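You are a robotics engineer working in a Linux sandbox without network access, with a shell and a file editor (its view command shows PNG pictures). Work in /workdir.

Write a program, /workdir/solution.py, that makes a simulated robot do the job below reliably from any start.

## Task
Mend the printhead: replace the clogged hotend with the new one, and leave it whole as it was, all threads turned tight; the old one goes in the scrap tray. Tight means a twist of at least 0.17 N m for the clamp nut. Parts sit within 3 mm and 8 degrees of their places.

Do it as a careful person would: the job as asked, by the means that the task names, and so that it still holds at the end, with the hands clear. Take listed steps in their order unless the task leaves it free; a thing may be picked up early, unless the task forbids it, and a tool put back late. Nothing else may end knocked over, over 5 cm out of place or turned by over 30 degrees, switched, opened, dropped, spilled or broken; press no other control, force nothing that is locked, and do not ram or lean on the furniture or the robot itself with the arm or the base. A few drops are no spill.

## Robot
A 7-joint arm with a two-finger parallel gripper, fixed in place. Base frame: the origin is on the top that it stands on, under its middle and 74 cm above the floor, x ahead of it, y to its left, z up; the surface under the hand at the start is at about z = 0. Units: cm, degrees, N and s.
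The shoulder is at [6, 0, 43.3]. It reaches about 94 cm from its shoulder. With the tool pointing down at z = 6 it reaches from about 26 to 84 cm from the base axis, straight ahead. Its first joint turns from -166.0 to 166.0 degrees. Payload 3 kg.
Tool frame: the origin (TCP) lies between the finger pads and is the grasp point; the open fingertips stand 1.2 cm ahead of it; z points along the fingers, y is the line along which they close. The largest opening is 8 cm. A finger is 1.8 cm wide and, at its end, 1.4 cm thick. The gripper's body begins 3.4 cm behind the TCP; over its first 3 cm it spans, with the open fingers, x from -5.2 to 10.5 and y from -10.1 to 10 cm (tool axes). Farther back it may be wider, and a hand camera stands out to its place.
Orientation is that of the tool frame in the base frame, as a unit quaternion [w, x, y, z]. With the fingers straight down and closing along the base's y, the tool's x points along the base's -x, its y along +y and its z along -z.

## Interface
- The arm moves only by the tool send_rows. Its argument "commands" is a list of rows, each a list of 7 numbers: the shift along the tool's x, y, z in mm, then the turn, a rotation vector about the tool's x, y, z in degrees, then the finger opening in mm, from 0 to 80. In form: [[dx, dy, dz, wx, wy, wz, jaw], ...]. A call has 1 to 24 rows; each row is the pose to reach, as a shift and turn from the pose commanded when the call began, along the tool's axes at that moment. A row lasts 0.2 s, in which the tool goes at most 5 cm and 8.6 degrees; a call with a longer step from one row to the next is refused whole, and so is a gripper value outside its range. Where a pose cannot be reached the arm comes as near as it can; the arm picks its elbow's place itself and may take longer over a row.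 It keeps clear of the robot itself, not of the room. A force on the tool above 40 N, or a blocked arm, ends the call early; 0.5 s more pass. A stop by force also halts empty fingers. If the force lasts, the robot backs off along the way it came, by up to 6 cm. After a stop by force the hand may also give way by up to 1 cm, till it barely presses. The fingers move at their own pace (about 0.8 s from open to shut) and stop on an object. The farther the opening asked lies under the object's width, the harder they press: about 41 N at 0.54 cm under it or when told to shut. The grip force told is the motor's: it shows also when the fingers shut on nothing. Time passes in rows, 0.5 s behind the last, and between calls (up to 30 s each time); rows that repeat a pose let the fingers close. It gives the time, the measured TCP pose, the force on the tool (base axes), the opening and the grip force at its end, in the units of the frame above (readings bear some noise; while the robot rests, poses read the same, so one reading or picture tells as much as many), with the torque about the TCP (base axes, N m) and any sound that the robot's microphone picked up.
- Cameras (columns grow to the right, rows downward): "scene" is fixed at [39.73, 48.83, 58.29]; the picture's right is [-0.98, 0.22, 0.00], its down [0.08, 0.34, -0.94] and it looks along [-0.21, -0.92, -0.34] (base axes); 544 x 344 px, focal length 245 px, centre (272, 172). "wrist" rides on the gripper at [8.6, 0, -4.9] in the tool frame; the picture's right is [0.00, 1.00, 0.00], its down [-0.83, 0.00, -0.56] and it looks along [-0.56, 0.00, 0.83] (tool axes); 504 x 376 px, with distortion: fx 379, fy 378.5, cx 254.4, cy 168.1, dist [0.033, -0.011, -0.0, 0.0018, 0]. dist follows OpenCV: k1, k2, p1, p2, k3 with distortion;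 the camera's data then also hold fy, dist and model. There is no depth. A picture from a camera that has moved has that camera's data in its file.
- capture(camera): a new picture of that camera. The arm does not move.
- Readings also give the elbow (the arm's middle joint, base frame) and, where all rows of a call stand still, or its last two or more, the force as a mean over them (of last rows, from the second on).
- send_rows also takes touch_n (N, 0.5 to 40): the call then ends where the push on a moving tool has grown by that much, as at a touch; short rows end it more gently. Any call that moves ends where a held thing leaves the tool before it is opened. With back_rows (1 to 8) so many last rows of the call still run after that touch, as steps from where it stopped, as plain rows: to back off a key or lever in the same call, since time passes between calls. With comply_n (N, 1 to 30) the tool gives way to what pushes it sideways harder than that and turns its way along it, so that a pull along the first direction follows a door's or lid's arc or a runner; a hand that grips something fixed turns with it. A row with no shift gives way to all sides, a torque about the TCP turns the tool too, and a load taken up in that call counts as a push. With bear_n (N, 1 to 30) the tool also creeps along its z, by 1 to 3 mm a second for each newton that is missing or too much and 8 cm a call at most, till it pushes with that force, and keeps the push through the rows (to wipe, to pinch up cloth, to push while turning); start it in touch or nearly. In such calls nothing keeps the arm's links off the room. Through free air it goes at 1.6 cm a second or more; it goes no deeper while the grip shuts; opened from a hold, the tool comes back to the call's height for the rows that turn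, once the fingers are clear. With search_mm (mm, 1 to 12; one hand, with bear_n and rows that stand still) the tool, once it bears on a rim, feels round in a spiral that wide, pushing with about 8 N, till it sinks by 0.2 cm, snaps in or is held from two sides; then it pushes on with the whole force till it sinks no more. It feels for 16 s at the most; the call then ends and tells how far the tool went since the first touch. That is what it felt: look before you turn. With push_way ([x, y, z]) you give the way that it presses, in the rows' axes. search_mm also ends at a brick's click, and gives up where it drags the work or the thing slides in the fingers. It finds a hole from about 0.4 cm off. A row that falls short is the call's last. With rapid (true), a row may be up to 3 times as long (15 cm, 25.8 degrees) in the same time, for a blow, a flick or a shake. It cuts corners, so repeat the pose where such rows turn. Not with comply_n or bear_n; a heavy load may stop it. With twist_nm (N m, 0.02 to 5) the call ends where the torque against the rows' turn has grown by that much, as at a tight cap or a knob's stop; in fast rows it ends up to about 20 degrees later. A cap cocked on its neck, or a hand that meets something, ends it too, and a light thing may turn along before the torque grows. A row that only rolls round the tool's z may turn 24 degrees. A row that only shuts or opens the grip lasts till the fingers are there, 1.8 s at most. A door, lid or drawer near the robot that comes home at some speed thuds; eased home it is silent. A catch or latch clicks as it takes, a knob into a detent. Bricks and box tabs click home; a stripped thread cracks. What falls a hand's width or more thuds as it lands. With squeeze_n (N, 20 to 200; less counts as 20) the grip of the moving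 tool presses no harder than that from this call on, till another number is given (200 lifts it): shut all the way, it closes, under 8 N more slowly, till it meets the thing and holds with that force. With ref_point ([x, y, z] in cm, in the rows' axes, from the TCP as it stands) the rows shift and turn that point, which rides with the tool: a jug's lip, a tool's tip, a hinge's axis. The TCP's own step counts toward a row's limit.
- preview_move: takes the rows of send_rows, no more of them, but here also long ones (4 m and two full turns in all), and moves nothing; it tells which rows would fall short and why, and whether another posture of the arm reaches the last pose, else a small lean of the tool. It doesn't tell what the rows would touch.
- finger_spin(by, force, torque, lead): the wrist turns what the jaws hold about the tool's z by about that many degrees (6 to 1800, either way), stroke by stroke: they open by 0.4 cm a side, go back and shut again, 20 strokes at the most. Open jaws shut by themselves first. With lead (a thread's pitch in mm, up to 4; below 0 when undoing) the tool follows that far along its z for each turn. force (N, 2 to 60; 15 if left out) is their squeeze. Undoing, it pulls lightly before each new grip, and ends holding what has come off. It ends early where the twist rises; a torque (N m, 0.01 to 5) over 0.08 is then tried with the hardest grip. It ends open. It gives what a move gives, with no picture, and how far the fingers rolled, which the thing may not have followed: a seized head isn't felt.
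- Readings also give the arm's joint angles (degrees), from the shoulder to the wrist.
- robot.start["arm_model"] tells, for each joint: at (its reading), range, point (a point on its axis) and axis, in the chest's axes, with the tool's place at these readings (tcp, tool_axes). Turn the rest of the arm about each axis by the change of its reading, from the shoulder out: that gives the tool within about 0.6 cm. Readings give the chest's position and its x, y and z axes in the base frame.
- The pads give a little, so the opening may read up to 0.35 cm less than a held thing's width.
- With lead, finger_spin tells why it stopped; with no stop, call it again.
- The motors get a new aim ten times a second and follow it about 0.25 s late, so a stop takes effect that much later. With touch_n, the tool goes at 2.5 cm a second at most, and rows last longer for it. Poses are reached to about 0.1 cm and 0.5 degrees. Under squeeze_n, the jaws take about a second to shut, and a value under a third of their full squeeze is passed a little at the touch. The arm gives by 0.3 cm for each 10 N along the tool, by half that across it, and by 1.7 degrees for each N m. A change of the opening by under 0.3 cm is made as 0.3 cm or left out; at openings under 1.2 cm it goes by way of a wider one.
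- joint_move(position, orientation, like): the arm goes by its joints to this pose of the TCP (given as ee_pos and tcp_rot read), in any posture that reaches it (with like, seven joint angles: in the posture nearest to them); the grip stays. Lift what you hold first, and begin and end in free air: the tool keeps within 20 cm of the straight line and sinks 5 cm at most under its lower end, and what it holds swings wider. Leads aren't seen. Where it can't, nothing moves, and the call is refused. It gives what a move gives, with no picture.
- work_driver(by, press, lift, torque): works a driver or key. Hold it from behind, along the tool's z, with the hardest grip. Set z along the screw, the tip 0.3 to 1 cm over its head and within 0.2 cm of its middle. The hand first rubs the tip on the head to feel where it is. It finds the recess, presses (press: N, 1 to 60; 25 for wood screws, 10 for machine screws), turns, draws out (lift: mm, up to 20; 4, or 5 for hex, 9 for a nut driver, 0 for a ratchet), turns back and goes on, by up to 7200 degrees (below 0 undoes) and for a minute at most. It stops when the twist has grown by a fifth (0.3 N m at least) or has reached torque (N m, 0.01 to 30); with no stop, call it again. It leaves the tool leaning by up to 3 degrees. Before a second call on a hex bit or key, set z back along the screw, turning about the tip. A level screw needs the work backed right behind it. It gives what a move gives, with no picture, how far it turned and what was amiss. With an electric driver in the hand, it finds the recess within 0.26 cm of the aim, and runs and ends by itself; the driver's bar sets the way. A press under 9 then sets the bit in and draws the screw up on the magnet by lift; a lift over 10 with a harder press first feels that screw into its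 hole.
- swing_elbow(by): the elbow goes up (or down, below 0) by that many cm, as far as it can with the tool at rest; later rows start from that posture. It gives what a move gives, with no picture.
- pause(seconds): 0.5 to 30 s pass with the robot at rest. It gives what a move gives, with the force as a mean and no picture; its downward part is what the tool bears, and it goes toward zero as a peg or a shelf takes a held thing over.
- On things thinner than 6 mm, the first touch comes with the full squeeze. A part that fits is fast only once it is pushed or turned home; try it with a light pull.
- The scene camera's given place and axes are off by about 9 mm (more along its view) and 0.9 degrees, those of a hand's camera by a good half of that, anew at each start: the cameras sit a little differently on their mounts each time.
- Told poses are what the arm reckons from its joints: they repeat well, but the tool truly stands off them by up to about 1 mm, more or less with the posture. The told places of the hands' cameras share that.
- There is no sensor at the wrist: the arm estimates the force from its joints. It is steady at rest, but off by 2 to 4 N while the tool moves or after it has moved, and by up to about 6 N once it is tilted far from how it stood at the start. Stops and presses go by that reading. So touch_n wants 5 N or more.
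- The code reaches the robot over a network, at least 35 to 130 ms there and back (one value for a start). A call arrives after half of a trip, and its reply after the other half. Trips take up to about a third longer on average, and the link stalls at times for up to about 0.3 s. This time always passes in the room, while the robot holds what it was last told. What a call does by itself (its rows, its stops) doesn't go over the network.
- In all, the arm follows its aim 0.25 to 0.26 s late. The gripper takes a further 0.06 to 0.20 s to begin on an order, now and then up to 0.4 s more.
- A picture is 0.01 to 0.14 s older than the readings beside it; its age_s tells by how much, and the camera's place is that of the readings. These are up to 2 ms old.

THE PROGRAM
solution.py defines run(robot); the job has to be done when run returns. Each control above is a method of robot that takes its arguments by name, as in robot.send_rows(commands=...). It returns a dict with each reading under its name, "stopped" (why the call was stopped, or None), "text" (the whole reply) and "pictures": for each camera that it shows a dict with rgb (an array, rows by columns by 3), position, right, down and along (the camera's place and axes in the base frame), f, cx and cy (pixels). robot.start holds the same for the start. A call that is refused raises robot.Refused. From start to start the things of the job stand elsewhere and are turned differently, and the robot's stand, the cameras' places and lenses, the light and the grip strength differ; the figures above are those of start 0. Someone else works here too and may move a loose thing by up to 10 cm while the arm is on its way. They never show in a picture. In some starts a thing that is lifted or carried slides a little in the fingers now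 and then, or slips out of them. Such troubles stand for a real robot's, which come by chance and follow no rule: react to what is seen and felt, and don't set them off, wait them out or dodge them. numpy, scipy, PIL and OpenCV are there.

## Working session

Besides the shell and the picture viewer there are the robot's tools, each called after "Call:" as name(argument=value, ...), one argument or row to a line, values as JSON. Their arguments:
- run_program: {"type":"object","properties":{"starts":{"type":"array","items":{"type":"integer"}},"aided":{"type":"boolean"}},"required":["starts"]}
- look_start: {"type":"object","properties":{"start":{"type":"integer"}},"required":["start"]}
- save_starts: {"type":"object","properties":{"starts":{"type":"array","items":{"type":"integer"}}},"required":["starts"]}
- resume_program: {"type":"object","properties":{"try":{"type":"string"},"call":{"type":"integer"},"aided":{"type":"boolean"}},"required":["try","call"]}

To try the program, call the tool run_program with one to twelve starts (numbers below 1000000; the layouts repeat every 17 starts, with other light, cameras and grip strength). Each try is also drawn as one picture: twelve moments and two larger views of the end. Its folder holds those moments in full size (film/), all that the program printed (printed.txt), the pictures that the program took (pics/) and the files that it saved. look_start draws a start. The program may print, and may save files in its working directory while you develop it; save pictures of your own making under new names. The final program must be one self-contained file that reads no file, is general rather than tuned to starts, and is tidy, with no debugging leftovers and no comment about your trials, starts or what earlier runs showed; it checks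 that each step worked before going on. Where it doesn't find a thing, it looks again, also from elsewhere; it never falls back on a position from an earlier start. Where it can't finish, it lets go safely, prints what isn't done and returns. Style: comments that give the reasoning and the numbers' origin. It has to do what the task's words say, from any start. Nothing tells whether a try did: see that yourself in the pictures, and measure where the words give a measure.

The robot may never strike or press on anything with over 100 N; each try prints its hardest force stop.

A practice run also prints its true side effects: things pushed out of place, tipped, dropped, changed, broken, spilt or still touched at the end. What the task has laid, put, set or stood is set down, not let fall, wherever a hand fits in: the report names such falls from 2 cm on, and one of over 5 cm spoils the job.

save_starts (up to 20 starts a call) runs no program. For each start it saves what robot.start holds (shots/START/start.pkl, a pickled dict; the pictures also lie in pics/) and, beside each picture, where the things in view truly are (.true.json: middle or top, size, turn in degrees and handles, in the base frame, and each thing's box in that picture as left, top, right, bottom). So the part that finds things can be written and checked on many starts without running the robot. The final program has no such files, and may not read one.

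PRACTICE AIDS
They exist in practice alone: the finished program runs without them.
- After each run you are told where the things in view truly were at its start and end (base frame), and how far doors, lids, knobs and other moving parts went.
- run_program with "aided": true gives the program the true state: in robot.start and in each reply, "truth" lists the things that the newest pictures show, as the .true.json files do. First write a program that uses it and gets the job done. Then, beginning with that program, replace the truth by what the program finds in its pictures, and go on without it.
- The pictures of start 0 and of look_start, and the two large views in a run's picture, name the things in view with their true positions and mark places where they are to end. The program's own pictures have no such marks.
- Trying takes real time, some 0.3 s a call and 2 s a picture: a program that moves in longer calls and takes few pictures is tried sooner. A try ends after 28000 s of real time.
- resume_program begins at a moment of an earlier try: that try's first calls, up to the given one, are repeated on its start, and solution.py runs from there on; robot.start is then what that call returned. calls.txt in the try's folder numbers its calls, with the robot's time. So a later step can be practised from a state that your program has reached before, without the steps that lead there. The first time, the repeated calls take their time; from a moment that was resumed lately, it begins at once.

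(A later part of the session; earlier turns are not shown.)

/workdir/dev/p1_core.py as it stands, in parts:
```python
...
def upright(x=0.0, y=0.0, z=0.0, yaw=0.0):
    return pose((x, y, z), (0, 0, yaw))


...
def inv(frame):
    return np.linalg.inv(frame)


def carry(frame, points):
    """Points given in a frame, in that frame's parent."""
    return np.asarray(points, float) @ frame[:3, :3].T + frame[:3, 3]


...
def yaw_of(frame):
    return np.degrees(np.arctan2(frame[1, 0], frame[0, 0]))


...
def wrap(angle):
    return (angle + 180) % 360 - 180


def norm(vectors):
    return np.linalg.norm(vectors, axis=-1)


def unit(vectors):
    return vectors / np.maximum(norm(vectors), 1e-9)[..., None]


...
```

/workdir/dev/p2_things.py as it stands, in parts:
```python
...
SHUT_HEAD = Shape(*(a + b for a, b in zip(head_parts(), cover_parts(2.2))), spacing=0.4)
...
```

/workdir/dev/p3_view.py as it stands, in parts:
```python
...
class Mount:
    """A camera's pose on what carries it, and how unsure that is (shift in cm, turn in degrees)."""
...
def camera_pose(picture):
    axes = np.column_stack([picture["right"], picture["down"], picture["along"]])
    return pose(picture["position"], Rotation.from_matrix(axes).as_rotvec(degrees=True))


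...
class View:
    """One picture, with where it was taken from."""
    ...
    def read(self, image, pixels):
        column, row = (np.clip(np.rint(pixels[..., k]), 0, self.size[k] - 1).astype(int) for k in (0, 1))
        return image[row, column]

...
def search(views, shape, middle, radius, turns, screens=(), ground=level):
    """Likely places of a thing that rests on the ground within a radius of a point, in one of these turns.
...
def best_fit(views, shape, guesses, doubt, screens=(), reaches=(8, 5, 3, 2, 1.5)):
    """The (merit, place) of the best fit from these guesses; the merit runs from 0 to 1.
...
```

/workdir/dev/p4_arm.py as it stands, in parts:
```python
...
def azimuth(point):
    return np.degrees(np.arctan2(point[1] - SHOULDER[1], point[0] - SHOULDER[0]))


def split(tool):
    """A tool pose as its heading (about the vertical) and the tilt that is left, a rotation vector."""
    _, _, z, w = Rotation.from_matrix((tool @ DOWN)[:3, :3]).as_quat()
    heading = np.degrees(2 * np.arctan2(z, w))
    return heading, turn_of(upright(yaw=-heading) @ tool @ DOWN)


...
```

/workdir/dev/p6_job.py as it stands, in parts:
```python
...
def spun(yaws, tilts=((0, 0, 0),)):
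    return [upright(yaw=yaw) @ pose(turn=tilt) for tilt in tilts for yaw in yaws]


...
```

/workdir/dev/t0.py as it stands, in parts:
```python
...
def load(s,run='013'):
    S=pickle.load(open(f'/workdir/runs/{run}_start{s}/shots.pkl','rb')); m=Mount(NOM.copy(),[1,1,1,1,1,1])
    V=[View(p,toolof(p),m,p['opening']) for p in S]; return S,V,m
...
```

```bash
cd /workdir/dev && sed -n 1,290p p7_job.py
```

```text
def squared(name, tool, place, pinch):
    """How a thing sits in the shut fingers: the pads centre it and square it up; its shift along them and pitch stay."""
    off = inv(tool) @ place @ pinch
    if name == NUT:  # It is round, so the line that the pads close along is taken as its y.
        pinch = pose(pinch[:3, 3]) @ DOWN
    return pose(off[:3, 3] * (1, 0, 1), (0, np.degrees(np.arctan2(off[0, 2], off[2, 2])), 0)) @ inv(pinch)


def toil(name, place):
    """The work that is left to get a thing upright."""
    return 0 if place[2, 2] > 0.9 else PARTS[name].toil[np.abs(place[2, :3]).argmax()]


def landing(name, in_hand):
    """The best way to leave a thing on flat bench from this hold, as (cost, its pose over the spot).

    Upright is best. An overturned cover or nut gets there in two quarter turns, by way of standing on its end.
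    The hand's body limits the lean, so the thing may be let go up to 0.8 cm high and 15 degrees short.
    """
    best = np.inf, None
    hand = np.vstack([BODY, fingertips(8)])
    for lean in range(-50, 71, 2):
        tool = DOWN @ pose(turn=(0, lean, 0))
        place = tool @ in_hand
        short = np.degrees(np.arccos(min(np.abs(place[2, :3]).max(), 1)))
        if short > 15:
            continue
        gap = max(foot(name, place) + 0.15 - carry(tool, hand)[:, 2].min(), 0)
        cost = toil(name, place) + short / 5 + 3 * gap + abs(lean) / 40
        if gap < 0.8 and cost < best[0]:
            best = cost, pose(np.r_[-middle_of(name, place)[:2], gap - foot(name, place)]) @ place
    return best


class Hands(Eyes):
    """Picks the parts up and puts them down."""

    CARRY = 2.5  # How high a load goes over the bench: low for a fall, yet a slipping cover drops clear of the fingers.
    LEANS = range(-48, 55, 6)  # Any more, and the hand's body lies on the bench.

    def __init__(self, robot):
        super().__init__(robot)
        self.grip, self.first_hold = None, None  # The grip in use, and `in_hand` as seen right after it shut.

    def hand_room(self, relief, tool):
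        return self.bench.room(relief, carry(tool, BODY))

    def grasps(self, name):
        """Ways to take a thing from where it lies, as (tool pose, grip), the best first.

        The usual grip from straight above is best. Next come the other grips and a leaning hand; and if there is no
        room for those, a hand that is rolled or turned off the grip's line, so that the shutting pads shove the thing.
        """
        grips, place = PARTS[name].grips, self.places[name]
        if standing(place):
            yield from self.fitting(name, place, grips[:1], [0])
        yield from self.fitting(name, place, grips, self.LEANS)
        yield from self.fitting(name, place, grips, self.LEANS[::2], [(roll, 0) for roll in (-24, -12, 12, 24)])
        if name != NUT:
            yield from self.fitting(name, place, grips, self.LEANS[::2], list(product((-12, 0, 12), (-20, 20))))

    def fitting(self, name, place, grips, leans, skews=((0, 0),)):
        """Those of the grasps that the hand has room for, if need be opened less or set higher, the best first.

        The pads close along a level line, or along the thing's own if that slopes, give or take a (roll, turn) skew.
        """
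        part, found = PARTS[name], []
        near, wide = self.bench.relief(name, margin=0.25), self.bench.relief(name)
        for grip, turn in product(grips, range(-180, 180, 15 if name == NUT else 180)):
            pinch = grip.pinch @ upright(yaw=turn)
            line = place @ pinch
            slope = np.degrees(np.arcsin(np.clip(line[2, 1], -1, 1)))
            level = upright(*line[:3, 3], np.degrees(np.arctan2(line[0, 1], -line[1, 1]))) @ DOWN
            for roll, (more, twist), lean in product({0, -round(slope)}, skews, leans):
                roll += more
                if abs(roll) > 40 or abs(roll + slope) > 50 or abs(lean) > grip.lean:
                    continue
                leant = level @ upright(yaw=twist) @ pose(turn=(roll, 0, 0)) @ pose(turn=(0, lean, 0))
                for jaw, shift in product((grip.jaw, grip.width + 0.7 + abs(twist) / 40), (0, -0.4, 0.4)):
                    start = leant @ upright(shift, 0, -grip.back)
                    rise = max(0.1 - self.bench.room(near, carry(start, fingertips(jaw))), 0.15 - self.hand_room(wide, start), 0)
                    tool = raised(start, rise)
                    aside, _, ahead = carry(inv(tool), line[:3, 3])
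                    if abs(aside) < 0.6 and ahead < 1.0 and jaw <= 8:  # The pads still cover the spot.
                        break
                else:
                    continue
                if not reachable(tool) or carry(inv(tool) @ place, SHAPES[name].corners)[:, 2].min() < -3.1:
                    continue
                in_hand = squared(name, tool, place, pinch)
                cost = (norm(turn_of(in_hand @ part.hold)) / 180 + abs(lean) / 25 + abs(roll) / 12 + abs(roll + slope) / 7
                        + 2 * (grip is not part.grips[0]) + 2 * (jaw < grip.jaw) + 4 * (rise + abs(shift))
                        + landing(name, in_hand)[0])
                if name == NUT:
                    cost += abs(turn) / 180 + 4 * (grip is not part.grips[0])
                if cost < np.inf:
                    found.append((cost, (tool, grip._replace(pinch=pinch, jaw=jaw))))
        return ranked(found)

    def close_on(self, name, grip):
        """Grips a thing; true if it is held."""
        if not self.arm.grip(grip.width):
            return False
        self.held, self.grip = name, grip
        self.in_hand = squared(name, self.arm.pose, self.places[name], grip.pinch)
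        # What lay askew to the bench or to the pads may have been turned any way.
        square = slant(self.places[name]) < 3 and abs(self.arm.pose[:3, 1] @ (self.places[name] @ grip.pinch)[:3, 1]) > 0.99
        self.first_hold = self.in_hand if square else None
        if self.well_held():
            self.see_held(self.picture())
            self.first_hold = self.in_hand
        return True

    def try_grip(self, name, tool, grip):
        """Comes down to this pose by feel and grips; true if the thing is held, else the hand is drawn back."""
        arm = self.arm
        arm.go([raised(tool, 2.5)])
        if arm.feel(tool, step=0.4 if slant(self.places[name]) < 3 else 0.2) < 0.4 and self.close_on(name, grip):
            return True
        arm.release(grip.jaw)
        arm.go([raised(tool, 5)], step=1.0)
        return False

    def see_held(self, view):
        """Measures where along the pads the thing sits. To this camera a slide toward the tips looks the same."""
        name, tool = self.held, self.arm.pose
        shape, screens = SHAPES[name], self.bench.screens(name)
        doubt = np.r_[np.abs(self.in_hand[:3, :3].T).round() @ (0.2, 0.02, 0), 0, 0, 0]
        shifts = np.array([0, -0.25, 0.25, -0.5, 0.5, -0.8, 0.8])
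        places = [fit([view], shape, tool @ upright(x) @ self.in_hand, doubt, screens, (8, 5, 3, 2, 1.5)) for x in shifts]
        merits = [agreement(view, shape, place, screens)[0] for place in places]
        self.places[name] = places[np.argmax(merits - 0.08 * (shifts != 0))]  # A slide has to be plain to count.
        self.in_hand = inv(tool) @ self.places[name]

    def well_held(self):
        """Whether the thing is in the usual hold and hasn't slid. At rest its measured place varies by 0.3 mm."""
        off = self.in_hand @ PARTS[self.held].hold
        return (self.first_hold is not None and norm((self.in_hand - self.first_hold)[:3, 3]) < 0.1
                and norm(off[:3, 3]) < 0.45 and norm(turn_of(off)) < 3)

    def let_go(self):
        """Opens the fingers by just enough, and draws them back along their own line."""
        name, self.held = self.held, None
        self.places[name] = self.arm.pose @ self.in_hand
        self.arm.release(self.grip.jaw)
        self.arm.go([self.arm.pose @ upright(z=-4)], step=1.0)

    def lift_out(self):
        """Lifts the held part straight up, till it is off whatever it may sit on or in."""
        name = self.held
        low = foot(name, self.arm.pose @ self.in_hand)
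        by = max(SEATS[name][2, 3] + PARTS[name].entry + 0.7 - low, 0.8) if low > 2 else self.CARRY
        if not self.arm.shift(UP * by, step=0.25):
            raise Trouble(f"the {name} is stuck")

    def pick_up(self, name, movable=(COVER, NUT, BAR, NEW)):
        """Takes hold of a loose thing. It may be moved while the hand comes, so it is watched to the last.

        If it can't be gripped, one of the movable parts may be in the way; the tall cover from farther off.
        """
        arm, failed, alarms, misses = self.arm, [], 0, 0
        for _ in range(12):
            self.locate(name)
            fresh = (choice for choice in self.grasps(name)
                     if all(np.abs(choice[0] - other).max() > 0.4 for other in failed) and arm.can_reach(choice[0]))
            tool, grip = next(fresh, (None, None))
            near = [other for other in movable if other != name and standing(self.places[other])
                    and norm((self.places[other] - self.places[name])[:2, 3]) < (16 if other == COVER else 9)]
            if near and (tool is None or len(failed) > 1):
                self.stow(near[-1])
                movable, failed = [other for other in movable if other != near[-1]], []
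            elif tool is None:
                misses += 1  # It may merely have been seen wrongly.
                if misses > 2:
                    break
            else:
                grasp, arm.jaw = inv(self.places[name]) @ tool, grip.jaw
                with suppress(OutOfReach):
                    self.travel(raised(tool, 3))
                    if standing(self.places[name]) and alarms < 3 and not self.still_there(name, self.picture(), 0.3):
                        alarms += 1  # If this goes on, the thing is merely hidden from so near.
                        continue
                    if self.try_grip(name, self.places[name] @ grasp, grip):
                        return
                failed.append(tool)
            self.check_on(name)
        raise Trouble(f"the {name} can't be picked up")

    def free_spots(self, name, rest):
        """Places on the bench to leave the held thing so, the best first: near, and well apart from other things.

        Things keep 9 cm apart, for the fingers. The cover is tall enough to meet the hand's body, and a leaning
        hand is wide, so these want 20 cm. The arm leans the hand best to its left and right, at middling reach;
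        so a thing that is yet to be turned over is laid with the line of its next grip toward the shoulder.
        The way from its seat should leave the head soon: what falls into the head's nooks is hard to get out.
        """
        line = min(((rest @ grip.pinch)[:3, 1] for grip in PARTS[name].grips), key=lambda line: abs(line[2]) > 0.5)
        overturned, choices = toil(name, rest) > 0, []
        wide = name == COVER or overturned or slant(rest @ inv(self.in_hand) @ DOWN) > 10
        for x, y in product(range(-28, 29, 2), range(-32, 11, 2)):
            spot = self.places[HEAD] @ upright(x, y)
            out = (spot[:3, 3] - SHOULDER) * (1, 1, 0)
            cost = norm((x, y)) / 2 + norm((spot - self.arm.pose)[:2, 3]) / 2
            cost += max(abs(norm(out) - 52) - (5 if overturned else 20), 0)
            way = np.linspace((x, y), SEATS[name][:2, 3], 20)
            cost += 3 * norm(way[0] - way[-1]) * np.mean((np.abs(way[:, 0]) < 7.5) & (way[:, 1] > -7))
            for other, place in self.places.items():
                if other != name and place[2, 3] < 6 * (other == COVER) + 1.5:
                    cost += 3 * max((20 if wide or other == COVER else 9) - norm((spot - place)[:2, 3]), 0)
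            for turn in range(0, 360, 30):
                turned = spot @ upright(yaw=turn)
                swing = abs(wrist_roll(turned @ DOWN) - self.arm.roll) / 15
                across = abs(np.cross(turned[:3, :3] @ line, unit(out))[2])
                choices.append((cost + (swing / 5 + 30 * across if overturned else swing), turned @ rest))
        return ranked(choices)

    def rightable(self, name, place):
        """Whether an overturned thing could be gripped at this place so as to leave it nearer to upright."""
        return any(toil(name, landing(name, squared(name, tool, place, grip.pinch))[1]) < toil(name, place)
                   and self.arm.can_reach(tool) for tool, grip in self.fitting(name, place, PARTS[name].grips, self.LEANS)[:4])

    def parking(self, name, rest):
        """The best place on bare bench where the held thing can be left so, and be taken up again."""
        ground, relief = self.bench.relief(name, margin=2.5), self.bench.relief(name, margin=1.5)
        overturned, poor = toil(name, rest) > 0, []
        for place in self.free_spots(name, rest):
            tools = [place @ inv(self.in_hand)] + ([place @ PARTS[name].hold] if slant(rest) < 20 else [])
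            if (all(norm((place - other)[:2, 3]) > 7 or norm(turn_of(inv(other) @ place)) > 50 for other in poor)
                    and all(reachable(tool, spare=4) and self.hand_room(relief, tool) > 0.1 for tool in tools)
                    and self.bench.room(ground, carry(place, SHAPES[name].corners) * (1, 1, 0)) >= 0
                    and all(self.arm.can_reach(tool) for tool in tools)):
                if not overturned or self.rightable(name, place):
                    return place
                poor.append(place)
                if len(poor) > 20:
                    break
        if not poor:
            raise Trouble(f"there is no free spot for the {name}")
        return poor[0]

    def set_down(self, place, beyond=1.0):
        """Lowers the held thing to this place, or up to `beyond` lower, until it is felt to stand, and lets go.

        It may have slid or swung down in the fingers, so all the way down is made by feel.
        """
        tool = place @ inv(self.in_hand)
        self.travel(raised(tool, self.CARRY))
        self.arm.feel(raised(tool, -beyond))
        self.let_go()

    def park(self):
        """Leaves the held thing on the bench; true if it stands there upright."""
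        name = self.held
        _, rest = landing(name, self.in_hand)
        if rest is None:
            raise Trouble(f"the {name} can't be set down from this hold")
        place = self.parking(name, rest)
        flat, sure = slant(rest) < 3 and foot(name, rest) < 0.05, self.first_hold is not None
        self.set_down(place, beyond=1.0 if flat else 0.1)
        if flat and sure:
            self.places[name] = upright(*place[:2, 3], 0, yaw_of(place))
            self.locate(name)
        else:
            self.check_on(name)
        return standing(self.places[name])

    def stow(self, name):
        """Moves a loose thing to a free spot."""
        try:
            self.check_on(name)
            self.pick_up(name, movable=())
            self.lift_out()
            self.park()
        except Slipped:
            self.recover()

    def recover(self):
        """After a slip: sets down whatever the fingers still pinch, and finds where the part has come to lie."""
        arm, name = self.arm, self.held
        self.places[name], self.held = arm.pose @ self.in_hand, None
        arm.set_jaw(0.0)
        if arm.opening > 0.3:
            arm.feel(raised(arm.pose, 1.5 - arm.pose[2, 3]))
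            arm.release(self.grip.jaw)
        arm.shift(UP * 8, step=1.0)
        self.find_fallen(name)
```

```bash
cd /workdir/dev && sed -n 290,530p p7_job.py; cat mk.sh dbg.py slip.py; ls /workdir /workdir/shots
```

```text
class Job(Hands):
    """The steps of the repair. Each one is checked, and begun again from what is seen if it didn't work."""

    TRIES = 8

    def seat(self, name):
        return self.places[HEAD] @ SEATS[name]

    def off_seat(self, name):
        """How far a part is from its seat: sideways, upward and in degrees."""
        off = inv(self.seat(name)) @ self.places[name]
        return norm(off[:2, 3]), off[2, 3], slant(off) if name == NUT else norm(turn_of(off))

    def seated(self, name):
        """Looks whether a part sits in its seat: it must show there, and no better anywhere close by."""
        tool = self.seat(name) @ PARTS[name].hold
        view = self.look_at(tool[:3, 3] - UP, split(tool)[0], 14)
        self.see_head(view)
        shape, seat, screens = SHAPES[name], self.seat(name), self.bench.screens(name)
        merit, _ = best_fit([view], shape, [seat], [0.05, 0.05, 0, 0, 0, 0.5], screens, (3, 2, 1.5))
        other, _ = best_fit([view], shape, [raised(seat, z) for z in (0, 0.5, 1)], [0.3, 0.3, 1, 8, 8, 3], screens)
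        if merit < PARTS[name].sure or merit < 0.82 * other:  # More freedom alone gains a fit up to a tenth.
            self.check_on(name)
            aside, above, turned = self.off_seat(name)
            if aside > 0.2 or above > 0.25 or turned > 4:
                return False
        self.places[name] = self.seat(name)
        return True

    def in_tray(self):
        inside = carry(inv(self.places[TRAY]) @ self.places[OLD], SHAPES[OLD].corners)
        return np.abs(inside[:, :2]).max() < 6.1 and inside[:, 2].mean() < 2.2  # Lying flat, its axis is 1.5 cm up.

    def grip_in_head(self, name):
        """Grips a part that is in or just over its seat; true if it is held."""
        part = PARTS[name]
        self.arm.jaw = part.jaw
        tool = upright(*(self.places[name] @ part.hold)[:3, 3], split(self.seat(name) @ part.hold)[0]) @ DOWN
        self.travel(raised(tool, 3))
        if self.try_grip(name, tool, part.grips[0]):
            return True
        self.check_on(name)
        return False

    def unscrew(self):
        """Turns the nut till it has come off; its thread has a pitch of 1 mm and is six turns long."""
        self.held = None
        for _ in range(6):
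            self.arm.spin(by=-1800, force=30, lead=-1.0)
            if "come off" in self.arm.stopped:
                break
        else:
            raise Trouble("the clamp nut doesn't come off")
        tool = self.arm.pose
        self.places[NUT] = upright(*tool[:2, 3], SEATS[NUT][2, 3] + PARTS[NUT].entry, split(tool)[0])
        if not self.close_on(NUT, PARTS[NUT].grips[0]):
            raise Trouble("the clamp nut is not in the fingers")

    def take(self, name):
        """Gets a part into the fingers, out of the head or from wherever else it lies."""
        aside, _, turned = self.off_seat(name)
        if aside > 0.3 or turned > 6 or not self.grip_in_head(name):
            self.pick_up(name)
        if name == NUT and self.off_seat(NUT)[0] < 0.3:
            self.unscrew()
        self.lift_out()

    def scrap(self):
        """Lays the held hotend in the middle of the tray, leaning the hand as far as the reach calls for."""
        for _ in range(3):
            relief, middle = self.bench.relief(OLD), self.places[TRAY][:3, 3]
            found = []
            for turn in range(0, 360, 45):
                for lean in range(0, 33, 4):
                    # The nozzle points the camera's way and rises with it. The tray has 1.9 cm to spare at each end.
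                    place = (upright(*middle, azimuth(middle)) @ upright(-min(lean / 8, 1.5), 0, 0, turn + 90)
                             @ pose(turn=(-lean, 0, 0)) @ upright(z=-1.1))
                    place = raised(place, 0.4 - carry(place, SHAPES[OLD].corners)[:, 2].min())
                    tool = place @ inv(self.in_hand)
                    if reachable(tool) and self.hand_room(relief, tool) > 0.3:
                        found.append((lean + abs(wrist_roll(tool) - self.arm.roll) / 60, place))
            place = next((place for place in ranked(found)
                          if self.arm.can_reach(raised(place, -0.3) @ inv(self.in_hand))), None)
            if place is None:
                raise Trouble("the scrap tray is out of reach")
            self.travel(raised(place, 4) @ inv(self.in_hand))
            if self.still_there(TRAY, self.picture(), 0.8):
                break
            self.look_around(TRAY, middle)
            if norm(self.places[TRAY][:3, 3] - middle) < 0.8:
                break
        self.set_down(place)
        self.check_on(OLD)

    def remove(self, name):
        """Takes a part off the head: the clogged hotend to the tray, any other to the bench."""
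        self.seated(name)
        for _ in range(self.TRIES):
            try:
                self.take(name)
                if name == OLD:
                    self.scrap()
                elif self.park():
                    return
            except Slipped:
                self.recover()
            if name == OLD and self.in_tray():
                return
        raise Trouble(f"the {name} doesn't stay where it is put")

    def line_up(self, name, height):
        """Brings the held part over its seat, going by pictures that show both. Returns the tool's pose at the seat."""
        goal = self.seat(name) @ inv(self.in_hand)
        for _ in range(3):
            self.travel(raised(goal, height))
            view = self.picture()
            self.see_head(view)
            self.see_held(view)
            goal = self.seat(name) @ inv(self.in_hand)
            if norm((goal - self.arm.pose)[:2, 3]) < 0.1:
                break
        return goal

    def insert(self, name):
        """Lowers the held part into its seat; true if it went in. The seats leave about 0.6 mm of play."""
        arm, part = self.arm, PARTS[name]
        # The cover has to pass over the clamp, 4.3 cm high, before it comes to its guides.
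        for height in [5] * (name == COVER) + [part.entry + 0.5]:
            if not self.well_held():
                return False
            goal = self.line_up(name, height)
        if not self.well_held():
            return False
        arm.go([raised(goal, part.entry + 0.5)])
        arm.heard = ""
        arm.feel(raised(goal, -0.5), step=0.1)
        for _ in range(2):
            if arm.pose[2, 3] - goal[2, 3] > part.home:
                arm.feel_round()
        if name == COVER and arm.pose[2, 3] - goal[2, 3] > 1.1:  # Its back wall has no notch, and stops 1.3 cm high.
            self.in_hand, self.first_hold = self.in_hand @ upright(yaw=180), self.in_hand
        return arm.pose[2, 3] - goal[2, 3] < part.home

    def tighten(self):
        """Runs the nut down its thread and pulls it tight; true if that was felt and seen.

        The wrist reads a twist only roughly, so it is asked for half as much again as the 0.17 N m needed.
        A last short turn makes sure: at 0.3 N m or so the pads slide on the knurl, which spares the thread.
        """
        arm, turned = self.arm, 0
        hold = self.seat(NUT) @ PARTS[NUT].hold
        self.held, self.places[NUT] = None, self.seat(NUT)
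        for _ in range(5):
            turned += arm.spin(by=1800, force=30, lead=1.0, torque=0.25)
            if arm.stopped:
                break
            arm.shift(hold[:3, 3] + UP * max(0.65 - turned / 3600, 0.05) - arm.pose[:3, 3])  # The strokes drift.
        tight = "twist" in arm.stopped
        arm.release(PARTS[NUT].jaw)
        arm.shift(UP * 3, step=1.0)
        if not (self.seated(NUT) and tight and self.grip_in_head(NUT)):
            return False
        arm.follow([arm.pose @ upright(yaw=15)])
        self.let_go()
        if "crack" in arm.heard:
            raise Trouble("the clamp's thread cracked")
        return True

    def snap(self):
        """Presses the cover till its clips are heard to take; they need up to 25 N. Each step adds some 2.5 N."""
        arm = self.arm
        for _ in range(16):
            if "snap" in arm.heard or arm.push > 32:
                break
            arm.shift(-UP * 0.12)
        for _ in range(16):
            if arm.push < 6:
                break
            arm.shift(UP * 0.12)
        self.let_go()
        return self.seated(COVER) and "snap" in arm.heard

    def install(self, name):
        """Puts a part into the head and makes it fast. If it doesn't go in, it is set down and gripped anew.

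        A fall or a miss may have unseated the part beneath, so that is looked at before each further try.
        """
        beneath = {BAR: NEW, NUT: BAR}.get(name)
        for attempt in range(self.TRIES):
            try:
                if attempt and beneath and standing(self.places[name]) and not self.seated(beneath):
                    self.install(beneath)
                self.take(name)
                if not self.insert(name):
                    self.lift_out()
                    self.park()
                elif name == NUT:
                    if self.tighten():
                        return
                elif name == COVER:
                    if self.snap():
                        return
                else:
                    self.let_go()
                    if self.seated(name):
                        return
            except Slipped:
                self.recover()
        raise Trouble(f"the {name} doesn't go home")

    def stand_clear(self):
        """Sets down what is still held, on the bench or else where it is, and lifts the open hand away."""
        arm = self.arm
        try:
            if self.held:
                self.lift_out()
                self.park()
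        except (Trouble, self.robot.Refused):
            arm.width = None
            arm.feel(raised(arm.pose, 1.5 - arm.pose[2, 3]), step=0.3)
        arm.release(max(arm.jaw, min(arm.opening + 1.5, 8)))
        arm.shift(UP * max(25 - arm.pose[2, 3], 0), step=2.0)


def run(robot):
    job = Job(robot)
    steps = [("find the things", job.survey),
             *((f"take out the {name}", partial(job.remove, name)) for name in (COVER, NUT, BAR, OLD)),
             *((f"put in the {name}", partial(job.install, name)) for name in (NEW, BAR, NUT, COVER))]
    try:
        while steps:
            steps[0][1]()
            steps.pop(0)
        print("The new hotend is in, the clamp is tight, the cover is on and the old hotend lies in the tray.")
    except (Trouble, robot.Refused) as trouble:
        print(f"Stopped, because {trouble}. Not done: {'; '.join(what for what, _ in steps)}.")
    job.stand_clear()
#!/bin/sh
# mk.sh [extra files]: dev build
cd /workdir/dev; cat p[1-9]_*.py "$@" > ../solution.py; python3 -m pyflakes ../solution.py 2>/dev/null; python3 -c "compile(open('../solution.py').read(),'s','exec')"


# ======================= development aids (not part of the final program)
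import pickle, functools, traceback
np.set_printoptions(precision=2, suppress=True, linewidth=200)
SHOTS = []; TAG = ['']; LAST = {}
HALF_ = {COVER: 2.9, NUT: .7, BAR: .5, NEW: 1.1, OLD: 1.1}
def say(*a): print(*[np.round(x, 2) if isinstance(x, (float, np.floating)) else x for x in a])
def pz(T): return np.r_[T[:3, 3] * 10, turn_of(T)].round(1)
_picture = Eyes.picture
def picture(self):
    cap = self.robot.capture; got = {}
    class R:
        def __getattr__(s, k): return getattr(rob, k)
        def capture(s, **k): got['r'] = cap(**k); return got['r']
    rob = self.robot; self.robot = R()
    try: v = _picture(self)
    finally: self.robot = rob
    p = dict(got['r']['pictures']['wrist']); p.update(name='/'.join(TAG[1:]), truth=got['r'].get('truth'), tool=self.arm.pose, opening=self.arm.opening, mount=self.mount.frame,
        places=dict(self.places) if self.bench else None, held=self.held, in_hand=self.in_hand, call=LAST.get('n'), joints=LAST['joints'])
    p['rgb'] = cv2.imencode('.png', p['rgb'])[1]
    SHOTS.append(p); return v
Eyes.picture = picture
def traced(cls, name, after=None):
    f = getattr(cls, name)
    @functools.wraps(f)
    def g(self, *a, **k):
        TAG.append(name + ''.join(':' + x.split()[-1][:3] + x[0] for x in a if isinstance(x, str)))
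        try:
            r = f(self, *a, **k)
            if after: after(self, r, *a)
            return r
        finally: TAG.pop()
    setattr(cls, name, g)
MER = []
_best = best_fit
def best_fit(*a, **k):
    r = _best(*a, **k); MER.append(round(float(r[0]), 2)); return r
def mer(n): return MER[-n:]
def rel(self, n): return pz(inv(SEATS[n]) @ inv(self.places[HEAD]) @ self.places[n])
def loc(self, n): T = inv(self.places[HEAD]) @ self.places[n]; return np.r_[T[:3, 3], yaw_of(T)].round(1)
def truth(s, n):
    for p in SHOTS[-1:-4:-1]:
        for o in p['truth'] or []:
            if o['name'] == n and 'centre' in o:
                e = norm(middle_of(n, s.places[n]) - o['centre']); t = slant(s.places[n])
                ok = e < 0.3 and (n in (OLD, NEW) or abs(t - o['tilt']) < 8 or (n == BAR and abs(180 - t - o['tilt']) < 8))
                return 'ok' if ok else f"TRUE {carry(inv(s.places[HEAD]), o['centre']).round(1)} tilt {o['tilt']} vs {t:.0f}"
    return ''
def idx(): return f'#{len(SHOTS) - 1} c{LAST.get("n")}'
traced(Eyes, 'survey', lambda s, r: (say('survey', s.places[HEAD][:2, 3], yaw_of(s.places[HEAD]), 'new', loc(s, NEW), 'tray', loc(s, TRAY)), pickle.dump(s.bench.others, open('others.pkl', 'wb'))))
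traced(Eyes, 'still_there', lambda s, r, n, *a: (r and MER[-1] > PARTS[n].sure) or say(' there', idx(), n, r, mer(1), loc(s, n)))
traced(Eyes, 'find', lambda s, r, n, *a: TAG[1] == 'survey' or say(' FIND', idx(), n, r, mer(3), loc(s, n) if r else ''))
traced(Eyes, 'inspect', lambda s, r, n, *a: (r and (('scrap' in TAG and s.in_tray()) or (a[1] > 10 and 'TRUE' not in truth(s, n)))) or say(' INSPECT', idx(), n, r, a[1], MER[-1], (inv(s.places[HEAD]) @ np.r_[middle_of(n, s.places[n]), 1])[:3].round(1), s.places[n][2, :3].round(1), truth(s, n)))
traced(Hands, 'close_on', lambda s, r, n, g: (r and s.well_held()) or say(' GRIP', idx(), n, r, s.arm.opening, 'lean', split(s.arm.pose)[1].round(0), g.pinch[:3, 3], g.jaw))
traced(Hands, 'see_held', lambda s, r, *a: s.well_held() or 'unscrew' in TAG or say(' HELD', idx(), s.held, 'hand', pz(s.in_hand @ PARTS[s.held].hold), 'first', s.first_hold is not None and pz(s.first_hold @ PARTS[s.held].hold)))
traced(Job, 'seated', lambda s, r, n: (r and MER[-2] > PARTS[n].sure + 0.03 and MER[-2] > .87 * MER[-1]) or say(' seated', idx(), n, r, mer(2)))
traced(Arm, 'feel', lambda s, r, *a: (TAG[-2][:6] == 'insert' and r > 1.7 and say(' insert', TAG[-2][7:], f'c{LAST.get("n")}', r - .5)) or (TAG[-2][:4] in ('park', 'scra') and abs(r - 1.03) > .15 and say(' DOWN', TAG[1], idx(), r - 1)))
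traced(Arm, 'spin', lambda s, r: s.stopped and 'come off' not in s.stopped and 'rose to the torque' not in s.stopped and say(' spin', f'c{LAST.get("n")}', r, s.pose[2, 3], s.stopped[:60].replace('the twist at the wrist rose to the torque asked for','ok')))
traced(Job, 'insert', lambda s, r, n: r or s.first_hold is None or not s.well_held() and n != COVER or say(' IN' if r else ' NOT IN', idx(), n, pz(inv(s.seat(n)) @ s.arm.pose @ s.in_hand)))
traced(Arm, 'feel_round', lambda s, r: LAST.update(round=1))
for n in ('remove', 'install', 'unscrew', 'scrap', 'line_up', 'park', 'pick_up', 'locate', 'tighten', 'snap', 'recover'):
    traced(Job, n)
class Counted:
    def __init__(s, r): s._r = r; LAST['n'] = 0
    def __getattr__(s, k):
        f = getattr(s._r, k)
        if not callable(f) or isinstance(f, type): return f
        def g(**kw):
            LAST['n'] += 1; o = f(**kw)
            if k == 'preview_move':
                LAST['pv'] = LAST.get('pv', 0) + 1 if 'fall short' in o['text'] else 0
                if LAST['pv'] in (1, 10, 100): say('  PREVIEW', LAST['pv'], TAG[-1], o['text'][o['text'].find('('):][:70])
                return o
            if 'out of reach' in o['text'] and k != 'swing_elbow': say('  REACH', '/'.join(TAG[1:]), o['ee_pos'], o['joint angles'], [l for l in o['text'].split('\n') if 'out of reach' in l])
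            LAST['reply'] = o; LAST['joints'] = o.get('joint angles') or LAST.get('joints')
            if o.get('heard') and o['heard'] not in ('pop', 'snap'): say('  HEARD', f'c{LAST["n"]}', o['heard'], o.get('contact_force')[2])
            if o.get('stopped') and 'as was asked' not in o['stopped'] and 'it sank' not in o['stopped'] and k == 'send_rows': say('  STOP', '/'.join(TAG[1:]), f'c{LAST["n"]}', o['ee_pos'], o['contact_force'], o['stopped'][:60])
            return o
        return g
_run = run
def run(robot):
    try: _run(Counted(robot))
    except Exception: print(traceback.format_exc()[-900:])
    finally: say('twist', np.abs([p['joints'] for p in SHOTS]).max(0)[[2, 4]]); pickle.dump(SHOTS, open('shots.pkl', 'wb'))

# ======================= practice only: opens the jaws in mid-carry, to try the recovery
import zlib
FORCE = {}
_run2 = run
class Dropper:
    def __init__(s, r):
        s._r = r; s.rng = np.random.default_rng(zlib.crc32(np.round(r.start['pictures']['scene']['position'], 2).tobytes()) + SALT)
        s.plan = [PLANS[k] for k in s.rng.choice(len(PLANS), COUNT, replace=False)]; say('plan', s.plan)
    def __getattr__(s, k):
        f = getattr(s._r, k)
        if k != 'send_rows': return f
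        def g(**kw):
            rows = kw['commands']; job = JOB[0]
            if len(TAG) > 1 and TAG[1] in s.plan and job.held and TAG[-1] == 'go' and len(rows) > 4 and np.hypot(*rows[-1][:2]) > 40:
                s.plan.remove(TAG[1]); n = int(s.rng.integers(1, len(rows) - 1))
                rows = [list(r) for r in rows[:n + 1]]
                for r in rows[n - 1:]: r[6] = min(80, 10 * job.grip.width + 25)
                o = f(commands=rows)
                T = inv(job.places[HEAD]) @ pose(o['ee_pos'])
                say('SLIP', TAG[1], 'at', T[:3, 3].round(1), o.get('heard') or '')
                s._r.pause(seconds=0.6)
                return f(commands=[[0, 0, 0, 0, 0, 0, 0]])
            return f(**kw)
        return g
JOB = []
_init = Job.__init__
def init(self, robot): _init(self, robot); JOB.append(self)
Job.__init__ = init
traced(Arm, 'go')
def run(robot): _run2(Dropper(robot))
SALT, COUNT = 3, 2
PLANS = ['remove:covf', 'remove:nutc', 'remove:barc', 'remove:hotc', 'install:hotn', 'install:barc', 'install:nutc', 'install:covf']
/workdir:
dev
pics
runs
shots
solution.py
start0

/workdir/shots:
0
1
10
11
12
127
13
14
15
16
2
200
201
202
203
204
205
206
207
208
209
210
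211
212
213
214
215
216
217
218
3
4
5
6
7
8
9
```

View /workdir/shots/127/pics/000_scene.png

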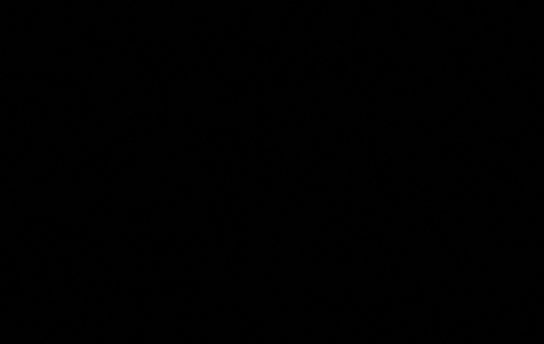

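```bash
cd /workdir/dev && cat > hint.py <<'EOF'
import pickle, glob, json, sys, time
src = ''.join(open(f).read() for f in sorted(glob.glob('/workdir/dev/p[1-9]_*.py')))
exec(src)
for d in sorted(glob.glob('/workdir/shots/*'), key=lambda d: int(d.split('/')[-1])):
    st = pickle.load(open(d + '/start.pkl', 'rb'))
    tr = json.load(open(glob.glob(d + '/pics/*scene.true.json')[0]))
    things = tr if isinstance(tr, list) else tr.get('things', tr)
    scene = st['pictures']['scene']
    view = View(scene, camera_pose(scene), Mount(np.eye(4)))
    t = time.time()
    guesses = search([view], SHUT_HEAD, np.zeros(3), 88, spun(range(0, 360, 15)))
    m, hint = best_fit([view], SHUT_HEAD, guesses, [2, 2, 0, 0, 0, 10], reaches=(3, 2, 1.5))
    cov = [o for o in things if 'cover' in o['name']]
    c = np.array(cov[0]['centre'][:2]) if cov and 'centre' in cov[0] else None
    print(d.split('/')[-1], round(m, 2), None if hint is None else hint[:2, 3].round(1), c, None if c is None else (round(norm(c)), round(azimuth(c))), '' if c is None or norm(c - hint[:2, 3]) < 8 else 'BAD', np.round(st['ee_pos']), round(time.time() - t, 1))
EOF
python3 hint.py
```

```text
0 0.65 [ 55.8 -33. ] [ 55. -32.] (64, -33)  [ 20. -41.  34.] 1.0
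1 0.7 [21.  51.8] [22. 50.] (55, 72)  [45. 18. 28.] 1.4
2 0.76 [41.2 37.3] [40.3 37.5] (55, 48)  [25. 47. 31.] 1.4
3 0.55 [60.4 16.5] [61.5 16.3] (64, 16)  [ 47. -14.  30.] 1.8
4 0.69 [27.  50.4] [27. 50.] (57, 67)  [ 1. 44. 31.] 0.4
5 0.53 [52.5 17.8] [54.4 16.3] (57, 19)  [47.  6. 33.] 1.1
6 0.58 [52.5 16.9] [54.4 16.3] (57, 19)  [47. 10. 34.] 0.7
7 0.66 [57.  18.9] [58.  19.8] (61, 21)  [38. 30. 26.] 0.6
8 0.6 [ 50.8 -23. ] [ 50. -22.] (55, -27)  [ 39. -22.  34.] 2.0
9 0.64 [47.   9.8] [47.4  9.2] (48, 13)  [51.  8. 37.] 1.8
10 0.61 [46.1  8.3] [47.4  9.2] (48, 13)  [52. -6. 34.] 0.9
11 0.62 [ 16.5 -53.8] [ 16.3 -47.4] (50, -78)  [  5. -48.  34.] 1.3
12 0.81 [  8.2 -48.6] [  9.2 -47.4] (48, -86)  [ 33. -35.  36.] 0.7
13 0.59 [32.9 45.6] [32. 45.] (55, 60)  [48.  8. 28.] 2.0
14 0.72 [32.7 49.5] [32. 50.] (59, 63)  [17. 53. 30.] 0.5
15 0.56 [ 40.2 -26. ] [ 40. -27.] (48, -38)  [ 40. -36.  35.] 1.4
16 0.67 [60.8 14.1] [61.5 16.3] (64, 16)  [41. 13. 29.] 0.9
127 0.05 [-24.5  35.8] [ 50. -22.] (55, -27) BAD [47. 11. 33.] 6.0
200 0.61 [32.2 45.3] [32. 45.] (55, 60)  [13. 44. 29.] 2.0
201 0.72 [34.3 49.8] [32. 50.] (59, 63)  [21. 45. 31.] 1.1
202 0.63 [ 40.1 -28.6] [ 40. -27.] (48, -38)  [ 21. -42.  27.] 1.1
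203 0.5 [61.3 18.3] [61.5 16.3] (64, 16)  [26. 43. 27.] 0.9
204 0.68 [ 55.1 -30.3] [ 55. -32.] (64, -33)  [48. -2. 31.] 0.8
205 0.75 [22.9 48.2] [22. 50.] (55, 72)  [-6. 41. 31.] 0.4
206 0.72 [40.6 37.9] [40.3 37.5] (55, 48)  [43.  1. 34.] 1.8
207 0.64 [60.7 14.9] [61.5 16.3] (64, 16)  [52. 22. 29.] 1.0
208 0.7 [25.7 49.9] [27. 50.] (57, 67)  [ 1. 49. 29.] 1.1
209 0.63 [52.3 16.1] [54.4 16.3] (57, 19)  [49. 10. 29.] 0.9
210 0.66 [56.  16.3] [54.4 16.3] (57, 19)  [55. -3. 26.] 1.0
211 0.6 [59.2 17.9] [58.  19.8] (61, 21)  [52. 22. 36.] 1.2
212 0.57 [ 50.1 -21.3] [ 50. -22.] (55, -27)  [ 45. -16.  29.] 1.0
213 0.68 [49.2 10.4] [47.4  9.2] (48, 13)  [ 44. -21.  37.] 0.8
214 0.63 [47.  9.] [47.4  9.2] (48, 13)  [50. -8. 28.] 2.1
215 0.62 [ 14.7 -47.2] [ 16.3 -47.4] (50, -78)  [  8. -40.  30.] 1.3
216 0.63 [  7.9 -48.4] [  9.2 -47.4] (48, -86)  [-27. -43.  28.] 2.3
217 0.69 [31.9 46.5] [32. 45.] (55, 60)  [ 1. 38. 27.] 2.0
218 0.66 [31.3 50.8] [32. 50.] (59, 63)  [29. 33. 30.] 1.2
```

```bash
cd /workdir/dev && cat > hint2.py <<'EOF'
import pickle, glob, json, sys, time
src = ''.join(open(f).read() for f in sorted(glob.glob('/workdir/dev/p[1-9]_*.py')))
exec(src)
for d in sorted(glob.glob('/workdir/shots/*'), key=lambda d: int(d.split('/')[-1])):
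    st = pickle.load(open(d + '/start.pkl', 'rb'))
    tr = json.load(open(glob.glob(d + '/pics/*scene.true.json')[0]))
    things = tr if isinstance(tr, list) else tr.get('things', tr)
    scene = st['pictures']['scene']
    cov = [o for o in things if 'cover' in o['name']][0]
    tray = [o for o in things if 'tray' in o['name']]
    c = np.array(cov['centre'][:2])
    if not tray: print(d); continue
    x = unit(c - np.array(tray[0]['centre'][:2])); H = upright(*c, 0, np.degrees(np.arctan2(x[1], x[0])) + 4)
    print(d.split('/')[-1], 'yaw', round(yaw_of(H)), 'rel', round(wrap(yaw_of(H) - azimuth(c) - 180)), 'hand', carry(inv(H), st['ee_pos']).round(), 'base', carry(inv(H), (0,0,0)).round()[:2], 'scene', carry(inv(H), scene['position']).round(), st['tcp_rot'], scene['rgb'].mean().round())
EOF
python3 hint2.py
```

```text
Traceback (most recent call last):
  File "/workdir/dev/hint2.py", line 13, in <module>
    x = unit(c - np.array(tray[0]['centre'][:2])); H = upright(*c, 0, np.degrees(np.arctan2(x[1], x[0])) + 4)
                          ~~~~~~~^^^^^^^^^^
KeyError: 'centre'
```

```bash
cd /workdir/dev && python3 - <<'EOF'
import json,glob
print(json.load(open(glob.glob('/workdir/shots/0/pics/*scene.true.json')[0])))
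EOF
```

```text
{'time_s': 0.0, 'things': [{'name': 'new hotend', 'centre': [42.4, -30.0, 1.1], 'size': [2.2, 2.2, 6.7], 'yaw': -142.0, 'tilt': 90, 'foot_top_z': [0.0, 2.2], 'box': [210, 239, 223, 251]}, {'name': 'fan cover', 'centre': [55.0, -32.0, 5.1], 'size': [9.2, 5.6, 5.8], 'yaw': 180.0, 'tilt': 0, 'foot_top_z': [2.2, 8.0], 'box': [165, 227, 195, 249]}, {'name': 'clogged hotend', 'centre': [55.0, -30.4, 3.3], 'size': [2.2, 2.2, 6.7], 'yaw': 180.0, 'tilt': 90, 'foot_top_z': [2.2, 4.4], 'box': [176, 242, 184, 251]}, {'name': 'scrap tray', 'top': [84.0, -34.0, 0.4], 'size': [11.6, 10.6], 'yaw': 180.0}, {'name': 'test cube', 'centre': [9.0, -63.0, 1.3], 'size': [2.5, 2.5, 2.5], 'yaw': -115.0, 'tilt': 0, 'foot_top_z': [0.0, 2.5], 'box': [278, 194, 283, 201]}, {'name': 'test cube', 'centre': [15.0, -66.0, 1.3], 'size': [2.5, 2.5, 2.5], 'yaw': -160.0, 'tilt': 0, 'foot_top_z': [0.0, 2.5], 'box': [265, 193, 271, 199]}]}
```

```bash
cd /workdir/dev && sed -i "s/tray\[0\]\['centre'\]/tray[0]['top']/" hint2.py && python3 hint2.py
```

```text
0 yaw -180 rel 33 hand [35.  9. 34.] base [ 55. -32.] scene [ 15. -81.  58.] [0.0, 0.0, 1.0, 0.0] 139.0
1 yaw -90 rel 18 hand [32. 23. 28.] base [ 50. -22.] scene [-15.   0.  74.] [0.0, 0.002, 1.0, 0.001] 144.0
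2 yaw -135 rel -2 hand [  4. -18.  31.] base [55. -2.] scene [-8. -9. 74.] [0.0, 0.0, 1.0, -0.001] 128.0
3 yaw -135 rel 29 hand [32. 10. 30.] base [ 55. -32.] scene [  5. -73.  58.] [0.004, -0.002, 1.0, 0.001] 133.0
4 yaw -90 rel 23 hand [  6. -26.  31.] base [ 50. -27.] scene [-0. -6. 58.] [0.0, 0.0, 1.0, 0.0] 113.0
5 yaw -135 rel 26 hand [13.  2. 33.] base [ 50. -27.] scene [  0. -68.  58.] [0.0, 0.0, 1.0, 0.001] 138.0
6 yaw -135 rel 26 hand [ 9. -1. 34.] base [ 50. -27.] scene [69. 24. 74.] [0.0, 0.0, 1.0, 0.0] 123.0
7 yaw -135 rel 24 hand [  7. -21.  26.] base [ 55. -27.] scene [74. 23. 74.] [0.0, 0.001, 1.0, 0.0] 139.0
8 yaw -180 rel 27 hand [11.  0. 34.] base [ 50. -22.] scene [ 28. -86.  58.] [0.001, 0.0, 1.0, -0.001] 140.0
9 yaw -135 rel 33 hand [-2.  3. 37.] base [ 40. -27.] scene [ -9. -68.  58.] [0.0, 0.0, 1.0, 0.0] 133.0
10 yaw -135 rel 33 hand [ 7. 14. 34.] base [ 40. -27.] scene [59. 23. 74.] [0.0, 0.0, 1.0, 0.0] 128.0
11 yaw 135 rel 33 hand [ 7.  9. 34.] base [ 45. -22.] scene [ 63. -95.  58.] [0.0, 0.0, 1.0, 0.0] 132.0
12 yaw 135 rel 41 hand [ -8. -26.  36.] base [ 40. -27.] scene [ 1.  4. 74.] [0.0, 0.0, 1.0, 0.0] 117.0
13 yaw -90 rel 30 hand [37. 16. 28.] base [ 45. -32.] scene [-20.   8.  74.] [-0.001, 0.0, 1.0, 0.0] 140.0
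14 yaw -90 rel 28 hand [ -3. -15.  30.] base [ 50. -32.] scene [-15.   7.  58.] [0.0, -0.001, 1.0, 0.0] 126.0
15 yaw -180 rel 39 hand [ 0.  9. 35.] base [ 40. -27.] scene [ 34. -76.  58.] [-0.001, -0.001, 1.0, 0.0] 120.0
16 yaw -135 rel 29 hand [ 17. -12.  29.] base [ 55. -32.] scene [86.  6. 58.] [0.0, -0.001, 1.0, 0.0] 118.0
127 yaw -180 rel 27 hand [  3. -33.  33.] base [ 50. -22.] scene [28. 27. 74.] [0.0, 0.0, 1.0, 0.0] 0.0
200 yaw -90 rel 30 hand [  1. -19.  29.] base [ 45. -32.] scene [-20.  -9.  58.] [0.0, 0.0, 1.0, 0.0] 127.0
201 yaw -90 rel 28 hand [  5. -11.  31.] base [ 50. -32.] scene [-15.   8.  73.] [0.0, 0.0, 1.0, 0.0] 136.0
202 yaw -180 rel 39 hand [19. 14. 27.] base [ 40. -27.] scene [ 17. -91.  58.] [-0.001, -0.001, 1.0, 0.004] 114.0
203 yaw -135 rel 29 hand [  6. -44.  27.] base [ 55. -32.] scene [-19. -49.  58.] [0.0, 0.0, 1.0, 0.0] 129.0
204 yaw -180 rel 33 hand [  7. -30.  31.] base [ 55. -32.] scene [15. 17. 74.] [0.0, 0.0, 1.0, 0.0] 124.0
205 yaw -90 rel 18 hand [  9. -28.  31.] base [ 50. -22.] scene [-0. 17. 58.] [0.0, 0.0, 1.0, 0.0] 123.0
206 yaw -135 rel -2 hand [25. 28. 34.] base [55. -2.] scene [-8. -9. 74.] [0.0, 0.0, 1.0, 0.0] 142.0
207 yaw -135 rel 29 hand [  3. -11.  29.] base [ 55. -32.] scene [74. 19. 74.] [0.0, 0.0, 1.0, 0.0] 120.0
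208 yaw -90 rel 23 hand [  1. -26.  29.] base [ 50. -27.] scene [ 0. 12. 58.] [-0.001, 0.0, 1.0, 0.0] 117.0
209 yaw -135 rel 26 hand [ 9.  1. 29.] base [ 50. -27.] scene [69. 23. 74.] [0.0, 0.0, 1.0, 0.0] 148.0
210 yaw -135 rel 26 hand [13. 13. 26.] base [ 50. -27.] scene [ -0. -46.  74.] [0.0, 0.001, 1.0, -0.001] 120.0
211 yaw -135 rel 24 hand [ 3. -6. 36.] base [ 55. -27.] scene [  4. -46.  74.] [0.0, 0.0, 1.0, 0.0] 116.0
212 yaw -180 rel 27 hand [ 5. -6. 29.] base [ 50. -22.] scene [27. 28. 74.] [0.0, 0.0, 1.0, 0.0] 134.0
213 yaw -135 rel 33 hand [23. 19. 37.] base [ 40. -27.] scene [71. 11. 74.] [0.001, 0.0, 1.0, -0.001] 112.0
214 yaw -135 rel 33 hand [11. 14. 28.] base [ 40. -27.] scene [ -9. -68.  58.] [0.0, 0.0, 1.0, 0.0] 148.0
215 yaw 135 rel 33 hand [11.  0. 30.] base [ 45. -22.] scene [-29.  -4.  73.] [0.0, 0.0, 1.0, 0.0] 151.0
216 yaw 135 rel 41 hand [29. 23. 28.] base [ 40. -27.] scene [-33.  -9.  58.] [0.0, 0.0, 1.0, 0.0] 148.0
217 yaw -90 rel 30 hand [  7. -31.  27.] base [ 45. -32.] scene [ -5. -10.  73.] [0.0, 0.0, 1.0, 0.0] 113.0
218 yaw -90 rel 28 hand [17. -3. 30.] base [ 50. -32.] scene [  0. -10.  58.] [0.0, 0.0, 1.0, -0.002] 129.0
```

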